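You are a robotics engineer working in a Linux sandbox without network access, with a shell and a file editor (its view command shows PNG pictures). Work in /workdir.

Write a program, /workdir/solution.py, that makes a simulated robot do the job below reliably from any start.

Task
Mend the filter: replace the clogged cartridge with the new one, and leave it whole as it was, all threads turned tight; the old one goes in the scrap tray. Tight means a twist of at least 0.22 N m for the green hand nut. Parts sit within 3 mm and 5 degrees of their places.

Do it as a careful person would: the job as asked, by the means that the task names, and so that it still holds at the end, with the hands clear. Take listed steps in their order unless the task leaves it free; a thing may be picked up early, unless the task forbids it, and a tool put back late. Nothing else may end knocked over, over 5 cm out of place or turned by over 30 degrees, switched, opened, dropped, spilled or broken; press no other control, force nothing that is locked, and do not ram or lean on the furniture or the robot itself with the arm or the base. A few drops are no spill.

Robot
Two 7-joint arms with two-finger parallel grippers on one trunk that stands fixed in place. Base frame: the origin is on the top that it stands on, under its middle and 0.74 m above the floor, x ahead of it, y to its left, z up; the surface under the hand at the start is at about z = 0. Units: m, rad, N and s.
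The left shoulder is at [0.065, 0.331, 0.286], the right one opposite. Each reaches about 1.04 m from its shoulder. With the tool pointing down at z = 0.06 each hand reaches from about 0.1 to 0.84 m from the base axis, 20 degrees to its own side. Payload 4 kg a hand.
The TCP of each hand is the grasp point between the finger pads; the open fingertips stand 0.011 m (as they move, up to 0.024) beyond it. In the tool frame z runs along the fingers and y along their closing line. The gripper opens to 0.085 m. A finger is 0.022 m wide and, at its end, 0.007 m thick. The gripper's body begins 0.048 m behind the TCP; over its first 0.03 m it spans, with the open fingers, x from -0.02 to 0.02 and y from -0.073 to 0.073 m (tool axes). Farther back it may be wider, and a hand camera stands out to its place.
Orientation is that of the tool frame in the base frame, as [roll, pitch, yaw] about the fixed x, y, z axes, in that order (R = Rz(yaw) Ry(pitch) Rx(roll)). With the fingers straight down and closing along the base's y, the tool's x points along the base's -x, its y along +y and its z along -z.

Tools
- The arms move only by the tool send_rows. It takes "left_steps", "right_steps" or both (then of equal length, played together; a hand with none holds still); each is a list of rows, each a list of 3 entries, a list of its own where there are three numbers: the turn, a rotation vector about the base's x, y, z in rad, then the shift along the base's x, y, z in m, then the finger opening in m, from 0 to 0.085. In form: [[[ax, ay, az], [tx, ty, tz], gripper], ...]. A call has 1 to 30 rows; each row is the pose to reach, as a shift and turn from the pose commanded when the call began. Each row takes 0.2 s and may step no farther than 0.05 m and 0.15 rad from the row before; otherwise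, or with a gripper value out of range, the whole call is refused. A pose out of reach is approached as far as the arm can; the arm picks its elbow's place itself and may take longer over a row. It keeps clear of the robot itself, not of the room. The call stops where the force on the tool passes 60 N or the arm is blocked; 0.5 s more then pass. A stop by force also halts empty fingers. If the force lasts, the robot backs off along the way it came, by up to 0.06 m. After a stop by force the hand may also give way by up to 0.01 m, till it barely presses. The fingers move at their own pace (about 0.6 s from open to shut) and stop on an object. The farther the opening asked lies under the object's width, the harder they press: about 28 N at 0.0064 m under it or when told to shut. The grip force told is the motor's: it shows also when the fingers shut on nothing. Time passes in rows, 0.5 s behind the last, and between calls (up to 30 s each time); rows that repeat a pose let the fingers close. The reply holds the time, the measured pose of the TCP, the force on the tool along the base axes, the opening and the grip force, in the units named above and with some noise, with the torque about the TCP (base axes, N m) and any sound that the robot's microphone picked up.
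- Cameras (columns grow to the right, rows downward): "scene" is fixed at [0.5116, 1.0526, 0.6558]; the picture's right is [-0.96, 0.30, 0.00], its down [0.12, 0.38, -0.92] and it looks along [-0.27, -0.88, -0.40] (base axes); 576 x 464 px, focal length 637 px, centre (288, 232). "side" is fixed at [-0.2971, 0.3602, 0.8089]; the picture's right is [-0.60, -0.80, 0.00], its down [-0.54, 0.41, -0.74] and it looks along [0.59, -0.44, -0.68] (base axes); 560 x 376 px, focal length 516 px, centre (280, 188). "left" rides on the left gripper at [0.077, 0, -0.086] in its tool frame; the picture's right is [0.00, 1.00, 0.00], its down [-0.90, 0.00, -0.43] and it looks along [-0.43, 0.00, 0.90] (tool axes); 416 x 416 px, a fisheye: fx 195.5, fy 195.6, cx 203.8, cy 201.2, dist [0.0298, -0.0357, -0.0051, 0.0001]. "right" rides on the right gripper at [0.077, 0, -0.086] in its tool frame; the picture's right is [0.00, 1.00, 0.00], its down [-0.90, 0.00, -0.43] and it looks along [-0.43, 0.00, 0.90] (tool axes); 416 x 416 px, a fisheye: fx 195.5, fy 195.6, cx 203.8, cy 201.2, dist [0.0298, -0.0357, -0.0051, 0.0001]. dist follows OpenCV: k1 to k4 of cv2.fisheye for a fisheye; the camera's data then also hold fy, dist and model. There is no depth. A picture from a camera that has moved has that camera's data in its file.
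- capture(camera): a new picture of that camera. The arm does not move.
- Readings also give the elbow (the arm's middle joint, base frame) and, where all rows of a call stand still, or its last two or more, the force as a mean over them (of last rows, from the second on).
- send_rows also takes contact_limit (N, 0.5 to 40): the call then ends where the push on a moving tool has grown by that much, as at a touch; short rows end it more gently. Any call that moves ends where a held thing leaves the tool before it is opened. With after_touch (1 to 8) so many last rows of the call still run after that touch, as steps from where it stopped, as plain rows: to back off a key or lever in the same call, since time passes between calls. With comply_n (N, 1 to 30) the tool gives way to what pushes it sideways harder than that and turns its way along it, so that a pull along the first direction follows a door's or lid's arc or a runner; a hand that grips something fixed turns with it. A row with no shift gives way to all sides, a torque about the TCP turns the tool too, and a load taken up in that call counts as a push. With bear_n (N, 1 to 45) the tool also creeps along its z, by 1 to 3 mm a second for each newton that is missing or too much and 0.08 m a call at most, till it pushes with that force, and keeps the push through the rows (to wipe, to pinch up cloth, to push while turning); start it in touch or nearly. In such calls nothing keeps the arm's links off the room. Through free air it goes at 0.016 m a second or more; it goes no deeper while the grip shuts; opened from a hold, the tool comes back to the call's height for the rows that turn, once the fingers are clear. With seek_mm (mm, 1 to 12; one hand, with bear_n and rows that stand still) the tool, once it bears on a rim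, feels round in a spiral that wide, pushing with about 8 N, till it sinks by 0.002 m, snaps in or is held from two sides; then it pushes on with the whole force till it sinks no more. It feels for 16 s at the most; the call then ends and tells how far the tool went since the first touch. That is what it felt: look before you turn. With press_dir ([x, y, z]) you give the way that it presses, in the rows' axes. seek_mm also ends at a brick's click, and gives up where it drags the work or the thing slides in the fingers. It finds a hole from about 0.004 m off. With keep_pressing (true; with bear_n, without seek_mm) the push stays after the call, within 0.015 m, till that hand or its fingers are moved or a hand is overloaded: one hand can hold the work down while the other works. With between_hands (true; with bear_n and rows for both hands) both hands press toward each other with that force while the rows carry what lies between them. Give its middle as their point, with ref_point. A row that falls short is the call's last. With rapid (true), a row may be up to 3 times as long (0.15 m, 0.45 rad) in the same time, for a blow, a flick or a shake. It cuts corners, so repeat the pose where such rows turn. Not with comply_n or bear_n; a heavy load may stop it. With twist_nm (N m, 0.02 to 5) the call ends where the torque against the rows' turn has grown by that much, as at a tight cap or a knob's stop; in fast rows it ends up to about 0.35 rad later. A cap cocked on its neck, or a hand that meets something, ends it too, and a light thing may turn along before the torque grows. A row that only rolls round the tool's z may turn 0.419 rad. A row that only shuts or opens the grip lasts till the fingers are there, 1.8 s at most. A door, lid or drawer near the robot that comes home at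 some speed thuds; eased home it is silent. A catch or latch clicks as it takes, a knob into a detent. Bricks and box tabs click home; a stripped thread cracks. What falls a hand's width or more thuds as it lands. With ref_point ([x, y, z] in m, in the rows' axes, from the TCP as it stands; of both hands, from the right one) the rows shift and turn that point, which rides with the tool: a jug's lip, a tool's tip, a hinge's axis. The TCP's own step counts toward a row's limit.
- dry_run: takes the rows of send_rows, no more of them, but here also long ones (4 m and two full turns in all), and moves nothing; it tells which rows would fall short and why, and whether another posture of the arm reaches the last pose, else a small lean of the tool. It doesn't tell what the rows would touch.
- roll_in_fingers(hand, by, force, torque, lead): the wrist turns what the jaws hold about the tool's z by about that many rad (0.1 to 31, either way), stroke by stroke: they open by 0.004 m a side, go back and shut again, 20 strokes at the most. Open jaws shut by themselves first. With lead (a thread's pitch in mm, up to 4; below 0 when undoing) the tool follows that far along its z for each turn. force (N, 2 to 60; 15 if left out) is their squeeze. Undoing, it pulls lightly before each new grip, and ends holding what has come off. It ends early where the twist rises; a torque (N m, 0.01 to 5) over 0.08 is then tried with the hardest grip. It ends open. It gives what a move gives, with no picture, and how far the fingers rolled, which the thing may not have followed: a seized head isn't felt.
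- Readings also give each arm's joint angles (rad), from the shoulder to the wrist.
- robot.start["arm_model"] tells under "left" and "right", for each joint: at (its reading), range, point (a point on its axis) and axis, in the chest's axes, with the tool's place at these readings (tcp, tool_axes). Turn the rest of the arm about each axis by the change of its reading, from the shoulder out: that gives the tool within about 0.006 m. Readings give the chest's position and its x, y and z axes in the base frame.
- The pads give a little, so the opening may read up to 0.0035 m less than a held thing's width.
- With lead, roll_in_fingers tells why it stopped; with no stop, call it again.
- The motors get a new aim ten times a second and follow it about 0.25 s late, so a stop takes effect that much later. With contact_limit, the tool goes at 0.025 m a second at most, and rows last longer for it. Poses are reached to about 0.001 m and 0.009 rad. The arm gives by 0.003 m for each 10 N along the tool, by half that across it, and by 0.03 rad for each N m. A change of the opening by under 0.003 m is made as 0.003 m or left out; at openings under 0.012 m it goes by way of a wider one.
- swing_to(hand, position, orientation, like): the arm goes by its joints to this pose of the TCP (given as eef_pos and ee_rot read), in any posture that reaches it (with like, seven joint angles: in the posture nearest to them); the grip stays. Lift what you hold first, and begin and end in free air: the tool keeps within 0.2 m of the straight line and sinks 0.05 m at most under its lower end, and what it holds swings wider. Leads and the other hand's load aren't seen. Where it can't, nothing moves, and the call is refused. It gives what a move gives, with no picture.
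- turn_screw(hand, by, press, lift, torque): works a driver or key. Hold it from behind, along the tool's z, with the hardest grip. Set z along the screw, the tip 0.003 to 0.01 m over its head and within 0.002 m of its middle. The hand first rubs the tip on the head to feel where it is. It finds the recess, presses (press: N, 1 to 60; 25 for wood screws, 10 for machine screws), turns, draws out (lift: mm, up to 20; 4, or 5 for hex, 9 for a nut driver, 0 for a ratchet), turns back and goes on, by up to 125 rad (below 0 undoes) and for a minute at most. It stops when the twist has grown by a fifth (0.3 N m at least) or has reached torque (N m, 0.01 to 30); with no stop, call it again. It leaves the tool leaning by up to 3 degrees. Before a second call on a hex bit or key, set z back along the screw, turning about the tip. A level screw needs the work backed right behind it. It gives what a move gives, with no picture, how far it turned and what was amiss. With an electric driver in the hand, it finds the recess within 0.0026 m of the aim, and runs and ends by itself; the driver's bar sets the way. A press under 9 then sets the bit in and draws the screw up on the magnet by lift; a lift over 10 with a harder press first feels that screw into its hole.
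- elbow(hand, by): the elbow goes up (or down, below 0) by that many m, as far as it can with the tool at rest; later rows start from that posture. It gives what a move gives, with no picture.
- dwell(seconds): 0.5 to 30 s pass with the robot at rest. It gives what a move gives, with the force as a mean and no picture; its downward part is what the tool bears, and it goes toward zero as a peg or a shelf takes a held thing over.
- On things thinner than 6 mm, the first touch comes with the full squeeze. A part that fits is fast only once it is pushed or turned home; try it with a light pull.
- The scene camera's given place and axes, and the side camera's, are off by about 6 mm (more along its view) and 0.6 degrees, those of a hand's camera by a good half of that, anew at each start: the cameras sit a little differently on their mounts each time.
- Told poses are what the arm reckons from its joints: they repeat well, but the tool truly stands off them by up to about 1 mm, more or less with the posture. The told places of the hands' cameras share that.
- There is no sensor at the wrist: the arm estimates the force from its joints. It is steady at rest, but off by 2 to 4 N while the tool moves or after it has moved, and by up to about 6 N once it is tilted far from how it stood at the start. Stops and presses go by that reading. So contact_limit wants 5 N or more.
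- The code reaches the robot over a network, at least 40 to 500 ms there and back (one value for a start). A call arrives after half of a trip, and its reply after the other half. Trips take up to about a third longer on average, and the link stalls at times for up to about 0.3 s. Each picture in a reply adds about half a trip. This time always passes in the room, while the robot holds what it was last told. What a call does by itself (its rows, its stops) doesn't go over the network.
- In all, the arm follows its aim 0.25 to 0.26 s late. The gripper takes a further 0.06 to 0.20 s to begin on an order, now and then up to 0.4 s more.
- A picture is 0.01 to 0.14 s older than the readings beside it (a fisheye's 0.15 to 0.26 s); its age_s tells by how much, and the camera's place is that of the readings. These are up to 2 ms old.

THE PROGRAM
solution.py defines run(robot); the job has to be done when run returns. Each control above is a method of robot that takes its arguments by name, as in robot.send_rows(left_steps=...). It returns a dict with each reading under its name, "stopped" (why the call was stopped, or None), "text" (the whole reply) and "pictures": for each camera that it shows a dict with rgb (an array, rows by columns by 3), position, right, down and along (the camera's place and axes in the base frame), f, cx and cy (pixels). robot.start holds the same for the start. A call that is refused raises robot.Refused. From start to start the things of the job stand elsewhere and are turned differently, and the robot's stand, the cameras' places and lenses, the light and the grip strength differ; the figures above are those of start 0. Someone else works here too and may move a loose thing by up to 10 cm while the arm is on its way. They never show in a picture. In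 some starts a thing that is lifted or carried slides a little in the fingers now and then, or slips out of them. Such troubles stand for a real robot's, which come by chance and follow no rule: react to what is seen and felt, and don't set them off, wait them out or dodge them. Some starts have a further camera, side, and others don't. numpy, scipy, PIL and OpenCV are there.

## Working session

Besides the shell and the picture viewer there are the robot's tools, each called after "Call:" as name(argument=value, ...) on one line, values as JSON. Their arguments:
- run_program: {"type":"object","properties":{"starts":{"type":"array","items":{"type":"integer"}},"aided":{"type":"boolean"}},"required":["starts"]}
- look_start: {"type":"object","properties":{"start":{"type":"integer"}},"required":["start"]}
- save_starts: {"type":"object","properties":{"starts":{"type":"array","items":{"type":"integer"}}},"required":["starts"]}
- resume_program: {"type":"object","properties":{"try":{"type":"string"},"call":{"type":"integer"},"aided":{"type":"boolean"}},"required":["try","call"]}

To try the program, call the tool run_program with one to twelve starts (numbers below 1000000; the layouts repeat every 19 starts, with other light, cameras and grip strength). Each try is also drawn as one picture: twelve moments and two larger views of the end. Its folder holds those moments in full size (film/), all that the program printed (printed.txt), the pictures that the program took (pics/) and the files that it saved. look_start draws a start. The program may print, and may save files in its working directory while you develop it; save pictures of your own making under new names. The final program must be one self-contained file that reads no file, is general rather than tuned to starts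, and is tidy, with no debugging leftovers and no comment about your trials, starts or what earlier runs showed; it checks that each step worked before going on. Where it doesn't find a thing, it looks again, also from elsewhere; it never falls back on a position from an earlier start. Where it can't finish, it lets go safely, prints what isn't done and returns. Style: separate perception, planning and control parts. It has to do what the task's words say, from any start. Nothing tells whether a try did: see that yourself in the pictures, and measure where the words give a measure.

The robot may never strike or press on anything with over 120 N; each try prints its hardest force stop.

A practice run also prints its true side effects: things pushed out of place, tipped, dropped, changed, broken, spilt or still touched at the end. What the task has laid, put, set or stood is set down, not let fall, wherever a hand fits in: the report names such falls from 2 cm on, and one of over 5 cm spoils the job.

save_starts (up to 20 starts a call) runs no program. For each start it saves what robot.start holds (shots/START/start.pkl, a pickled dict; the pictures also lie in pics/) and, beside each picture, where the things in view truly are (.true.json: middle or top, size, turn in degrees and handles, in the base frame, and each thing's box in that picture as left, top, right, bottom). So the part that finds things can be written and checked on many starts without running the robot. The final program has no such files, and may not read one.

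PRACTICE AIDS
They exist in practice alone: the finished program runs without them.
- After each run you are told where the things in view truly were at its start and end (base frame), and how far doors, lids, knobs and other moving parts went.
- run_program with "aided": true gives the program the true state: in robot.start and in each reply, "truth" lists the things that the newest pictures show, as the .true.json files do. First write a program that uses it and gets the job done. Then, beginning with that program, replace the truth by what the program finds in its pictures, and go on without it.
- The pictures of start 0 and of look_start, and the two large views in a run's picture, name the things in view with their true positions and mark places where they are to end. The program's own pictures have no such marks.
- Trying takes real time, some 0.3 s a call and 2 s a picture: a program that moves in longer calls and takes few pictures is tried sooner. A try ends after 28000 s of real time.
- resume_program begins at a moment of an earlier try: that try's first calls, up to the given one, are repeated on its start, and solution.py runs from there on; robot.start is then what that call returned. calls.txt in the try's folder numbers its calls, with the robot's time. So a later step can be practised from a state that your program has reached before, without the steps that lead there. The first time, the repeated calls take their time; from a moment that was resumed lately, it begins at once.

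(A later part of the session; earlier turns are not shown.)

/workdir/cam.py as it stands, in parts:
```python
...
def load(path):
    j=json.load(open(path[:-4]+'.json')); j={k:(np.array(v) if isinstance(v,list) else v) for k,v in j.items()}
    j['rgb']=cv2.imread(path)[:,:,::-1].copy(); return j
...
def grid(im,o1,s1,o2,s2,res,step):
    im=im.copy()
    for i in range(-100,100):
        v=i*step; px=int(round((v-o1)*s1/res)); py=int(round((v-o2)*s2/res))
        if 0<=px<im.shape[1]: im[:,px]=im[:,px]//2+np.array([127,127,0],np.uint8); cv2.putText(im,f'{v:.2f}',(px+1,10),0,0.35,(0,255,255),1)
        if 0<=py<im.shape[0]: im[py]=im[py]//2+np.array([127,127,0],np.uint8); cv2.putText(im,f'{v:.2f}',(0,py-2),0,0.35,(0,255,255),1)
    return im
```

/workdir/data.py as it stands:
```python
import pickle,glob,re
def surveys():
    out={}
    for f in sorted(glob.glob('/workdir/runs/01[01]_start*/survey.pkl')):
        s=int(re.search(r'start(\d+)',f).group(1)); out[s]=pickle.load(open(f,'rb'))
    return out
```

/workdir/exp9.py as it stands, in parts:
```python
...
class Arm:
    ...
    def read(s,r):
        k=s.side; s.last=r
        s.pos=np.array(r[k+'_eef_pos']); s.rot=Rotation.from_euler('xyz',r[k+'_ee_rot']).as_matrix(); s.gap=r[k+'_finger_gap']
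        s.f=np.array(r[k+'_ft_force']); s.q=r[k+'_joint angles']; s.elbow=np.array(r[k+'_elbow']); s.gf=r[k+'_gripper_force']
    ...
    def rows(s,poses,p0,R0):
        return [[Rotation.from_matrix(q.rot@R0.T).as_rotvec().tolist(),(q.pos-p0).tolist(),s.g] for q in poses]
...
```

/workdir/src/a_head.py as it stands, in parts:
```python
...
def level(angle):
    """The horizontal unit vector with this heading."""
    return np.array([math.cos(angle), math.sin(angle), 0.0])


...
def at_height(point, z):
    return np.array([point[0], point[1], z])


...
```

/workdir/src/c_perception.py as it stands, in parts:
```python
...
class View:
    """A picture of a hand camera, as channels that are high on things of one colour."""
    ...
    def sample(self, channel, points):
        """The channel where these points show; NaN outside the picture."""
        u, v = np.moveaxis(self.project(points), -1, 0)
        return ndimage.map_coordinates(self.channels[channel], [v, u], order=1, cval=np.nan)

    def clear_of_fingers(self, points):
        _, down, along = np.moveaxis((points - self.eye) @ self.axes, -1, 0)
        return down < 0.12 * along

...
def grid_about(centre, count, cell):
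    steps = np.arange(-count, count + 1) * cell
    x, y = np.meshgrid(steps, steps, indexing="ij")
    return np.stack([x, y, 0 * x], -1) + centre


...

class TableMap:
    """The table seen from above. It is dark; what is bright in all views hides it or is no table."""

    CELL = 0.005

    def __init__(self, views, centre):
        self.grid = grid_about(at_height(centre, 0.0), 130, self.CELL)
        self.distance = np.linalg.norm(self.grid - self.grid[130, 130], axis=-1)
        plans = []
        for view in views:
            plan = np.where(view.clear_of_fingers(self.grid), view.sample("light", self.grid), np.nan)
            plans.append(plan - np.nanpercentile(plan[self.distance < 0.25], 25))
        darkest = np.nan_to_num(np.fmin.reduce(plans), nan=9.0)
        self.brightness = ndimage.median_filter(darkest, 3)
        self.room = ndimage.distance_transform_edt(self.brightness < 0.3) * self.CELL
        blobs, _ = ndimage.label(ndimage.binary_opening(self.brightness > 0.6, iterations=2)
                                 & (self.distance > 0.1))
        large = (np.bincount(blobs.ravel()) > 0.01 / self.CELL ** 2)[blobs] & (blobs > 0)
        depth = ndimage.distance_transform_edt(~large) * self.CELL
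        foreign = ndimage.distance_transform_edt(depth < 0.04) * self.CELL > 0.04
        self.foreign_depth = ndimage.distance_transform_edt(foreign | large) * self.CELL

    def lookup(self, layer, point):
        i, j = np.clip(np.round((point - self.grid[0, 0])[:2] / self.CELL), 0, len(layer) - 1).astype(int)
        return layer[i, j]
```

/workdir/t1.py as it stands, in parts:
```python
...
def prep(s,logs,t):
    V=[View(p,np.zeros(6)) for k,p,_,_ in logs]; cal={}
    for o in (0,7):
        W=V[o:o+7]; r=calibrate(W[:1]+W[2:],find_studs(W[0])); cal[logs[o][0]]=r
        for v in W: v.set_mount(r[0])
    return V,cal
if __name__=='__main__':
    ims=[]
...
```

View /workdir/v/a.png

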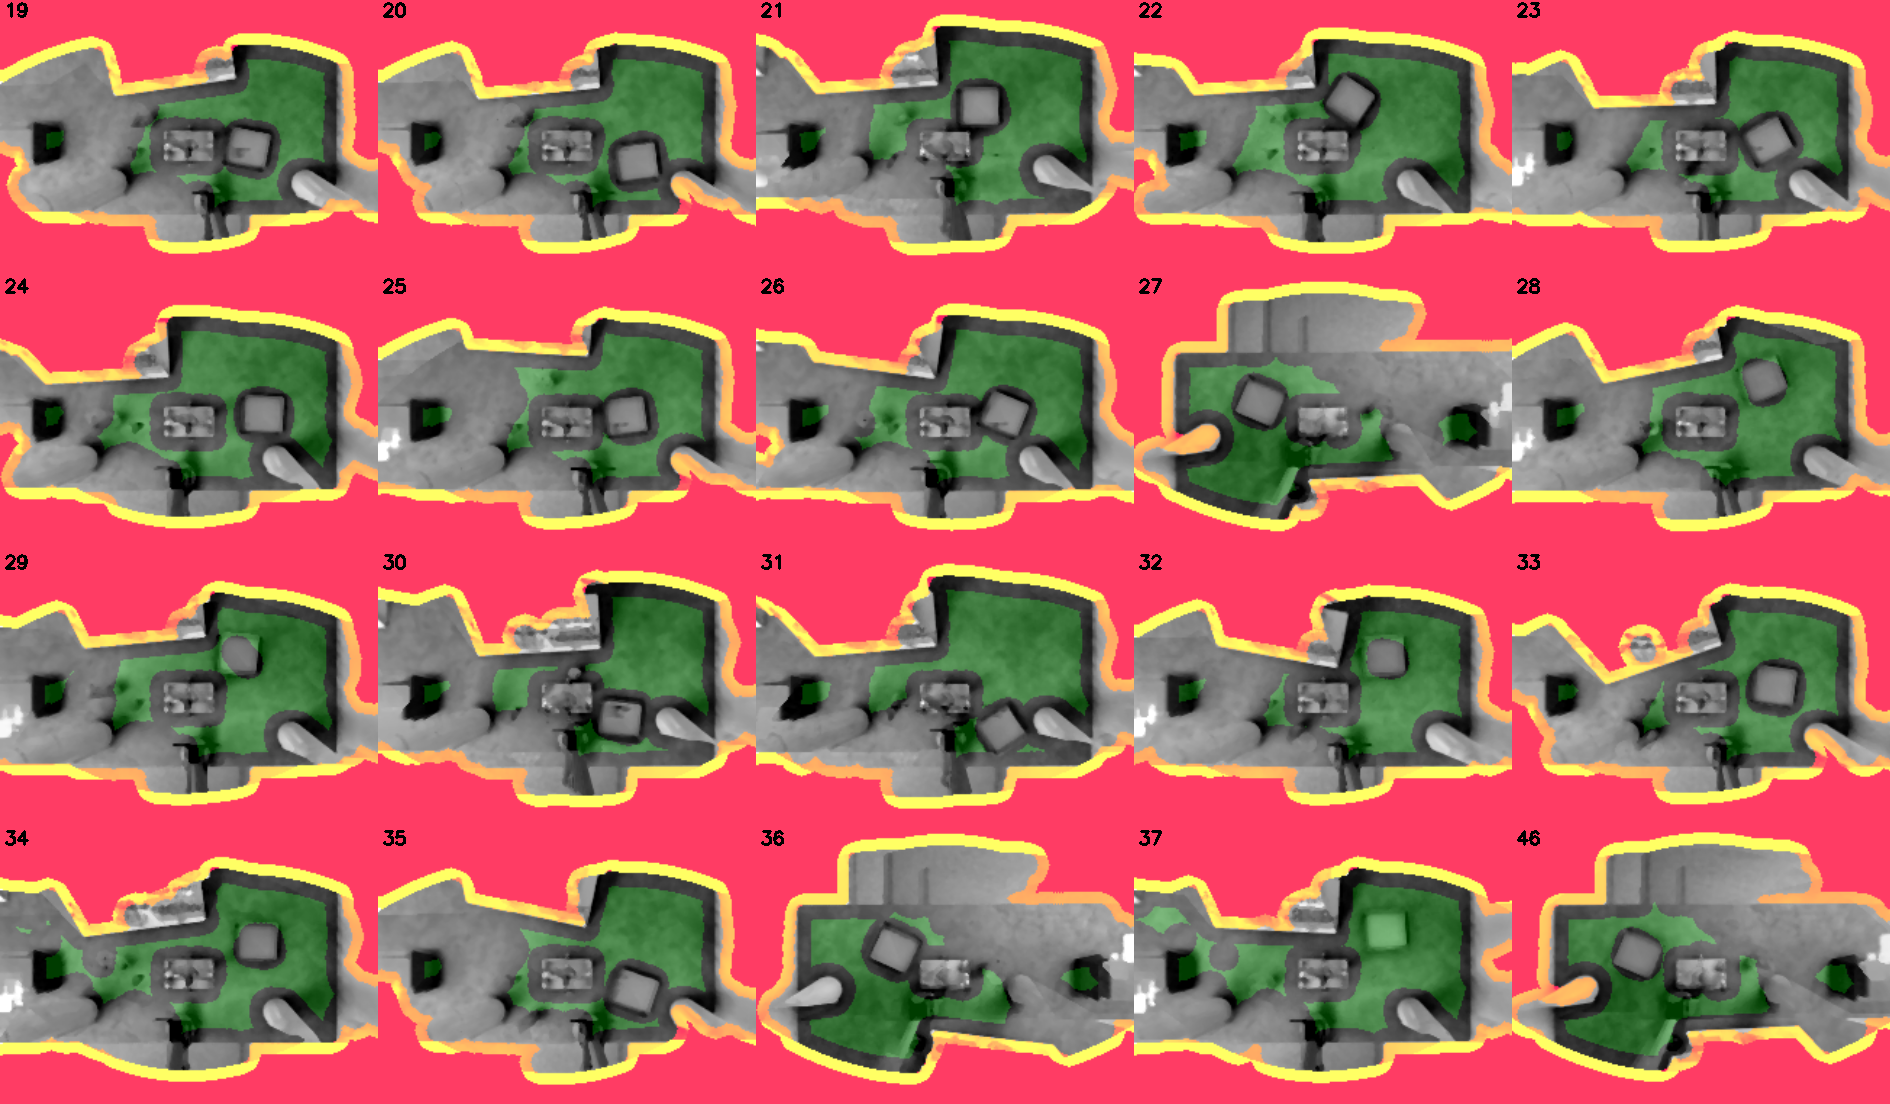

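View /workdir/start0/pics/000_side.png

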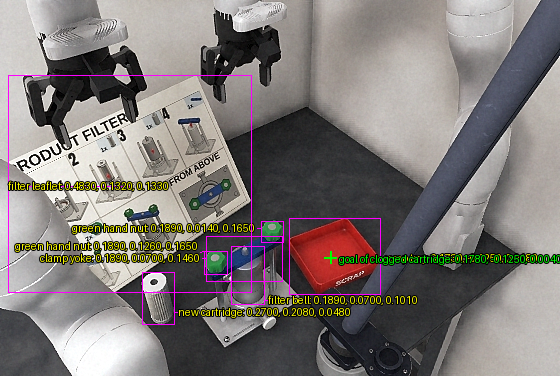

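```bash
cd /workdir && python - <<'EOF'
p='src/c_perception.py'
s=open(p).read()
i=s.index('class TableMap:')
s=s[:i]+'''class TableMap:
    """The table seen from above. It is dark; what is bright in all views hides it or is no table.
    room: how far each cell lies inside the bare table.
    foreign: how far each cell lies inside a large bright thing, or inside what no view shows."""

    CELL = 0.005

    def __init__(self, views, centre):
        self.grid = grid_about(at_height(centre, 0.0), 130, self.CELL)
        distance = np.linalg.norm(self.grid - at_height(centre, 0.0), axis=-1)
        plans = []
        for view in views:
            plan = np.where(view.clear_of_fingers(self.grid), view.sample("light", self.grid), np.nan)
            plans.append(np.nan_to_num(plan - np.nanpercentile(plan[distance < 0.25], 25), nan=9.0))
        self.room = self.depth(ndimage.median_filter(np.min(plans, axis=0), 3) < 0.3)
        bright = (np.min([ndimage.grey_closing(plan, 9) for plan in plans], axis=0) > 0.7) & (distance > 0.11)
        self.foreign = self.depth(bright & (self.depth(self.depth(bright) < 0.06) < 0.1))

    def depth(self, mask):
        return ndimage.distance_transform_edt(mask) * self.CELL

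    def room_at(self, points):
        cells = np.round((points[..., :2] - self.grid[0, 0, :2]) / self.CELL).astype(int)
        return self.room[tuple(np.moveaxis(np.clip(cells, 0, len(self.room) - 1), -1, 0))]
'''
open(p,'w').write(s)
EOF
cat > t2.py <<'EOF'
from t1 import *
import os
if os.path.exists('cal2.pkl'): C=pickle.load(open('cal2.pkl','rb'))
else: C={}
def views(s,logs,t):
    if s not in C: C[s]=prep(s,logs,t)[1]; pickle.dump(C,open('cal2.pkl','wb'))
    return [View(p,C[s][k][0]) for k,p,_,_ in logs],C[s]
if __name__=='__main__':
    ims=[]
    for s,(logs,t) in surveys().items():
        V,cal=views(s,logs,t); F=cal['left'][1].mean(0)
        M=TableMap([V[i] for i in (0,1,6,7,8,13)],F)
        b=np.nan_to_num(V[0].sample('light',M.grid),nan=3)
        im=np.stack([np.clip((b-3.3)*100,0,255)]*3,-1).astype(np.uint8)
        im[M.room>0.03,1]=np.clip(im[M.room>0.03,1].astype(int)+60,0,255); im[M.foreign>0,2]=255; im[M.foreign>0,0]=100; im[M.foreign>0.04,1]=60
        L=[x for x in t if x['name']=='filter leaflet']
        if L:
            L=L[0]; a=math.radians(L['yaw']); c=np.array(L['centre'])
            pts=np.array([c+level(a)*i*L['size'][0]/2+level(a+math.pi/2)*j*L['size'][1]/2 for i,j in((1,1),(1,-1),(-1,-1),(-1,1))])
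            q=((pts-M.grid[0,0])[:,:2]/M.CELL).round().astype(np.int32)[:,::-1]
            cv2.polylines(im,[np.ascontiguousarray(q)],True,(255,0,0),1)
        im=cv2.resize(np.ascontiguousarray(im[::-1,::-1][30:220]),None,fx=1.3,fy=1.3); cv2.putText(im,str(s),(4,16),0,0.6,(0,0,0),2); ims.append(im)
    cv2.imwrite('v/a.png',np.vstack([np.hstack(ims[i:i+5]) for i in range(0,20,5)]))
EOF
python t2.py
```

```text
(no output)
```

View /workdir/v/a.png

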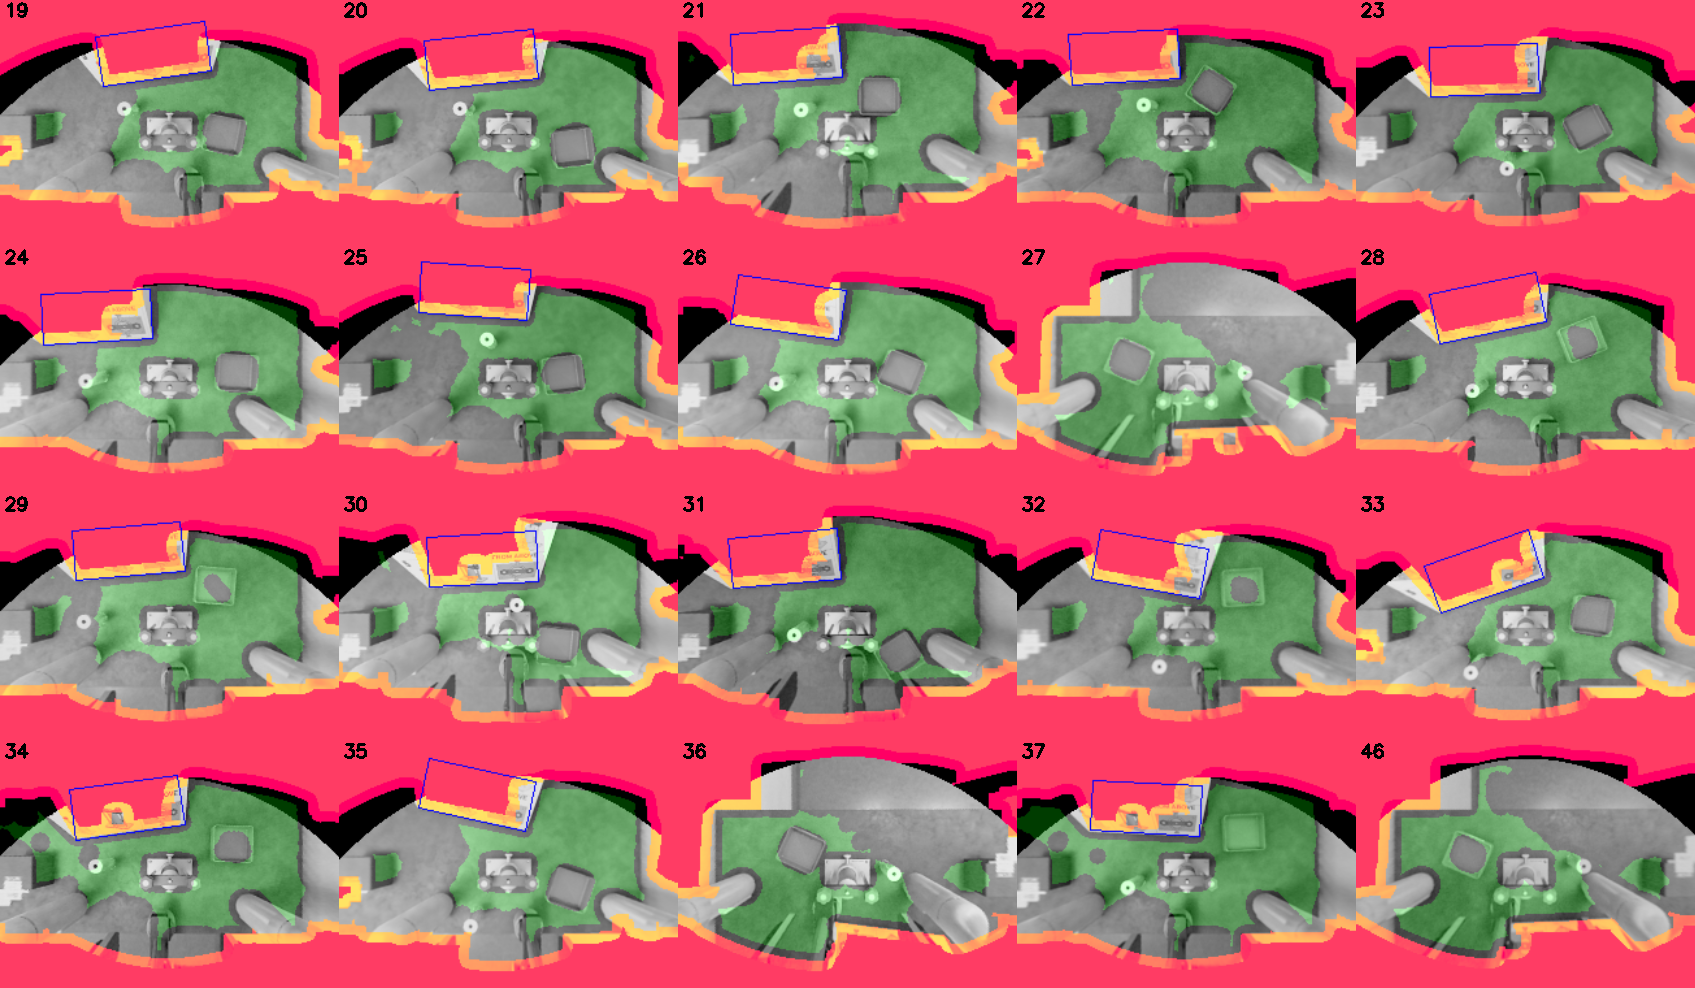

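```bash
cd /workdir && python - <<'EOF'
p='src/c_perception.py'
s=open(p).read()
i=s.index('        plans = []\n        for view in views:\n            plan = np.where(view.clear'); j=s.index('    def depth(self, mask)')
s=s[:i]+'''        plans, hidden = [], []
        for view in views:
            plan = np.where(view.clear_of_fingers(self.grid), view.sample("light", self.grid), np.nan)
            plan -= np.nanpercentile(plan[distance < 0.25], 25)
            plans.append(np.nan_to_num(plan, nan=9.0))
            hidden.append(self.large_hulls((plan > 1.0) & (distance > 0.11)) | np.isnan(plan))
        self.room = self.depth(ndimage.median_filter(np.min(plans, axis=0), 3) < 0.3)
        hidden = np.all(hidden, axis=0)
        self.foreign = self.depth(hidden & (self.depth(self.depth(hidden) < 0.06) < 0.1))

    def large_hulls(self, mask):
        hulls = np.zeros(mask.shape, np.uint8)
        for blob in cv2.findContours(mask.astype(np.uint8), cv2.RETR_EXTERNAL, cv2.CHAIN_APPROX_SIMPLE)[0]:
            if cv2.contourArea(blob) * self.CELL ** 2 > 0.01:
                cv2.fillConvexPoly(hulls, cv2.convexHull(blob), 1)
        return hulls > 0

'''+s[j:]
open(p,'w').write(s)
EOF
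python t2.py
```

```text
(no output)
```

View /workdir/v/a.png

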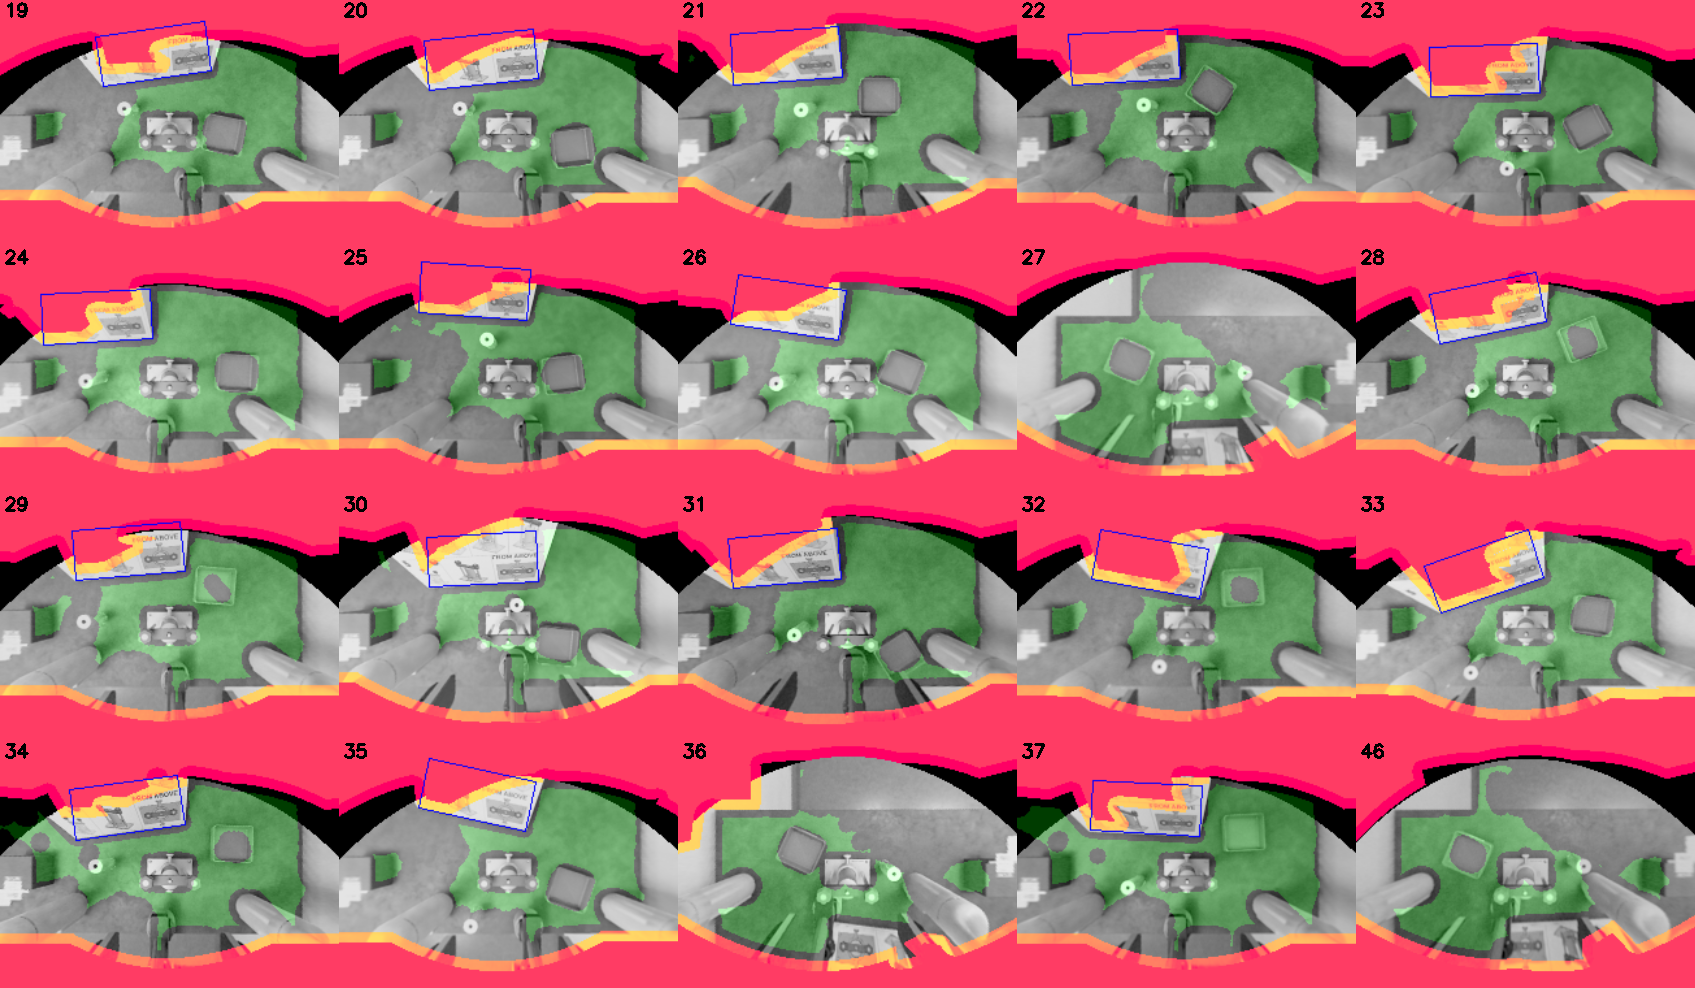

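```bash
cd /workdir && cat > t3.py <<'EOF'
from t2 import *
S=surveys(); rows=[]
for s in (19,30,37,27):
    logs,t=S[s]; V,cal=views(s,logs,t); F=cal['left'][1].mean(0)
    grid=grid_about(at_height(F,0),130,0.005); d=np.linalg.norm(grid-at_height(F,0),axis=-1); ims=[]
    for i in (0,1,6,7,8,13):
        v=V[i]; plan=np.where(v.clear_of_fingers(grid),v.sample('light',grid),np.nan); plan-=np.nanpercentile(plan[d<0.25],25)
        q=np.nan_to_num(plan,nan=-1)
        lut=np.array([[0,0,0],[80,80,80],[200,0,0],[0,160,0],[0,200,200],[0,100,255],[255,255,255]],np.uint8)
        ims.append(lut[np.digitize(q,[-0.9,0.3,0.5,0.65,0.8,1.0])][::-1,::-1][30:220])
    rows.append(np.hstack(ims))
cv2.imwrite('v/a.png',np.vstack(rows))
EOF
python t3.py
```

```text
(no output)
```

View /workdir/v/a.png

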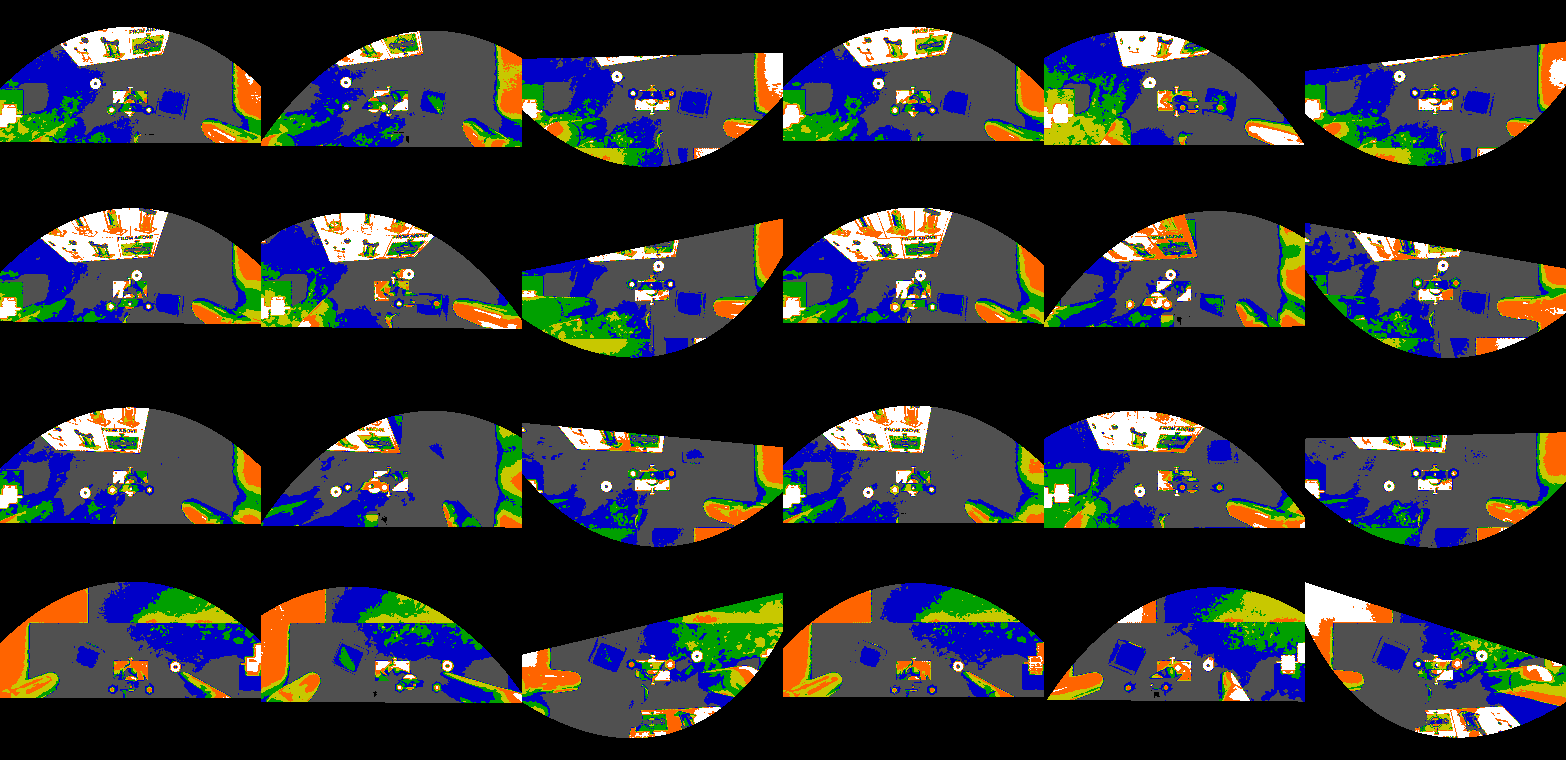

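```bash
cd /workdir && python - <<'EOF'
p='src/c_perception.py'
s=open(p).read()
i=s.index('        plans, hidden = [], []'); j=s.index('    def large_hulls')
s=s[:i]+'''        plans = np.array([np.where(view.clear_of_fingers(self.grid), view.sample("light", self.grid), np.nan)
                          for view in views])
        plans -= np.nanpercentile(plans[:, distance < 0.25], 25, axis=1)[:, None, None]
        self.room = self.depth(ndimage.median_filter(np.nan_to_num(plans, nan=9.0).min(0), 3) < 0.3)
        shown = ~np.isnan(plans)
        bright = [self.large_hulls((plan > 0.85) & (distance > 0.11)) for plan in plans] & shown
        hidden = bright.sum(0) >= 0.55 * shown.sum(0)
        self.foreign = self.depth(hidden & (self.depth(self.depth(hidden) < 0.06) < 0.1))

'''+s[j:]
s=s.replace("self.CELL ** 2 > 0.01:","self.CELL ** 2 > 0.004:")
open(p,'w').write(s)
EOF
python t2.py
```

```text
(no output)
```

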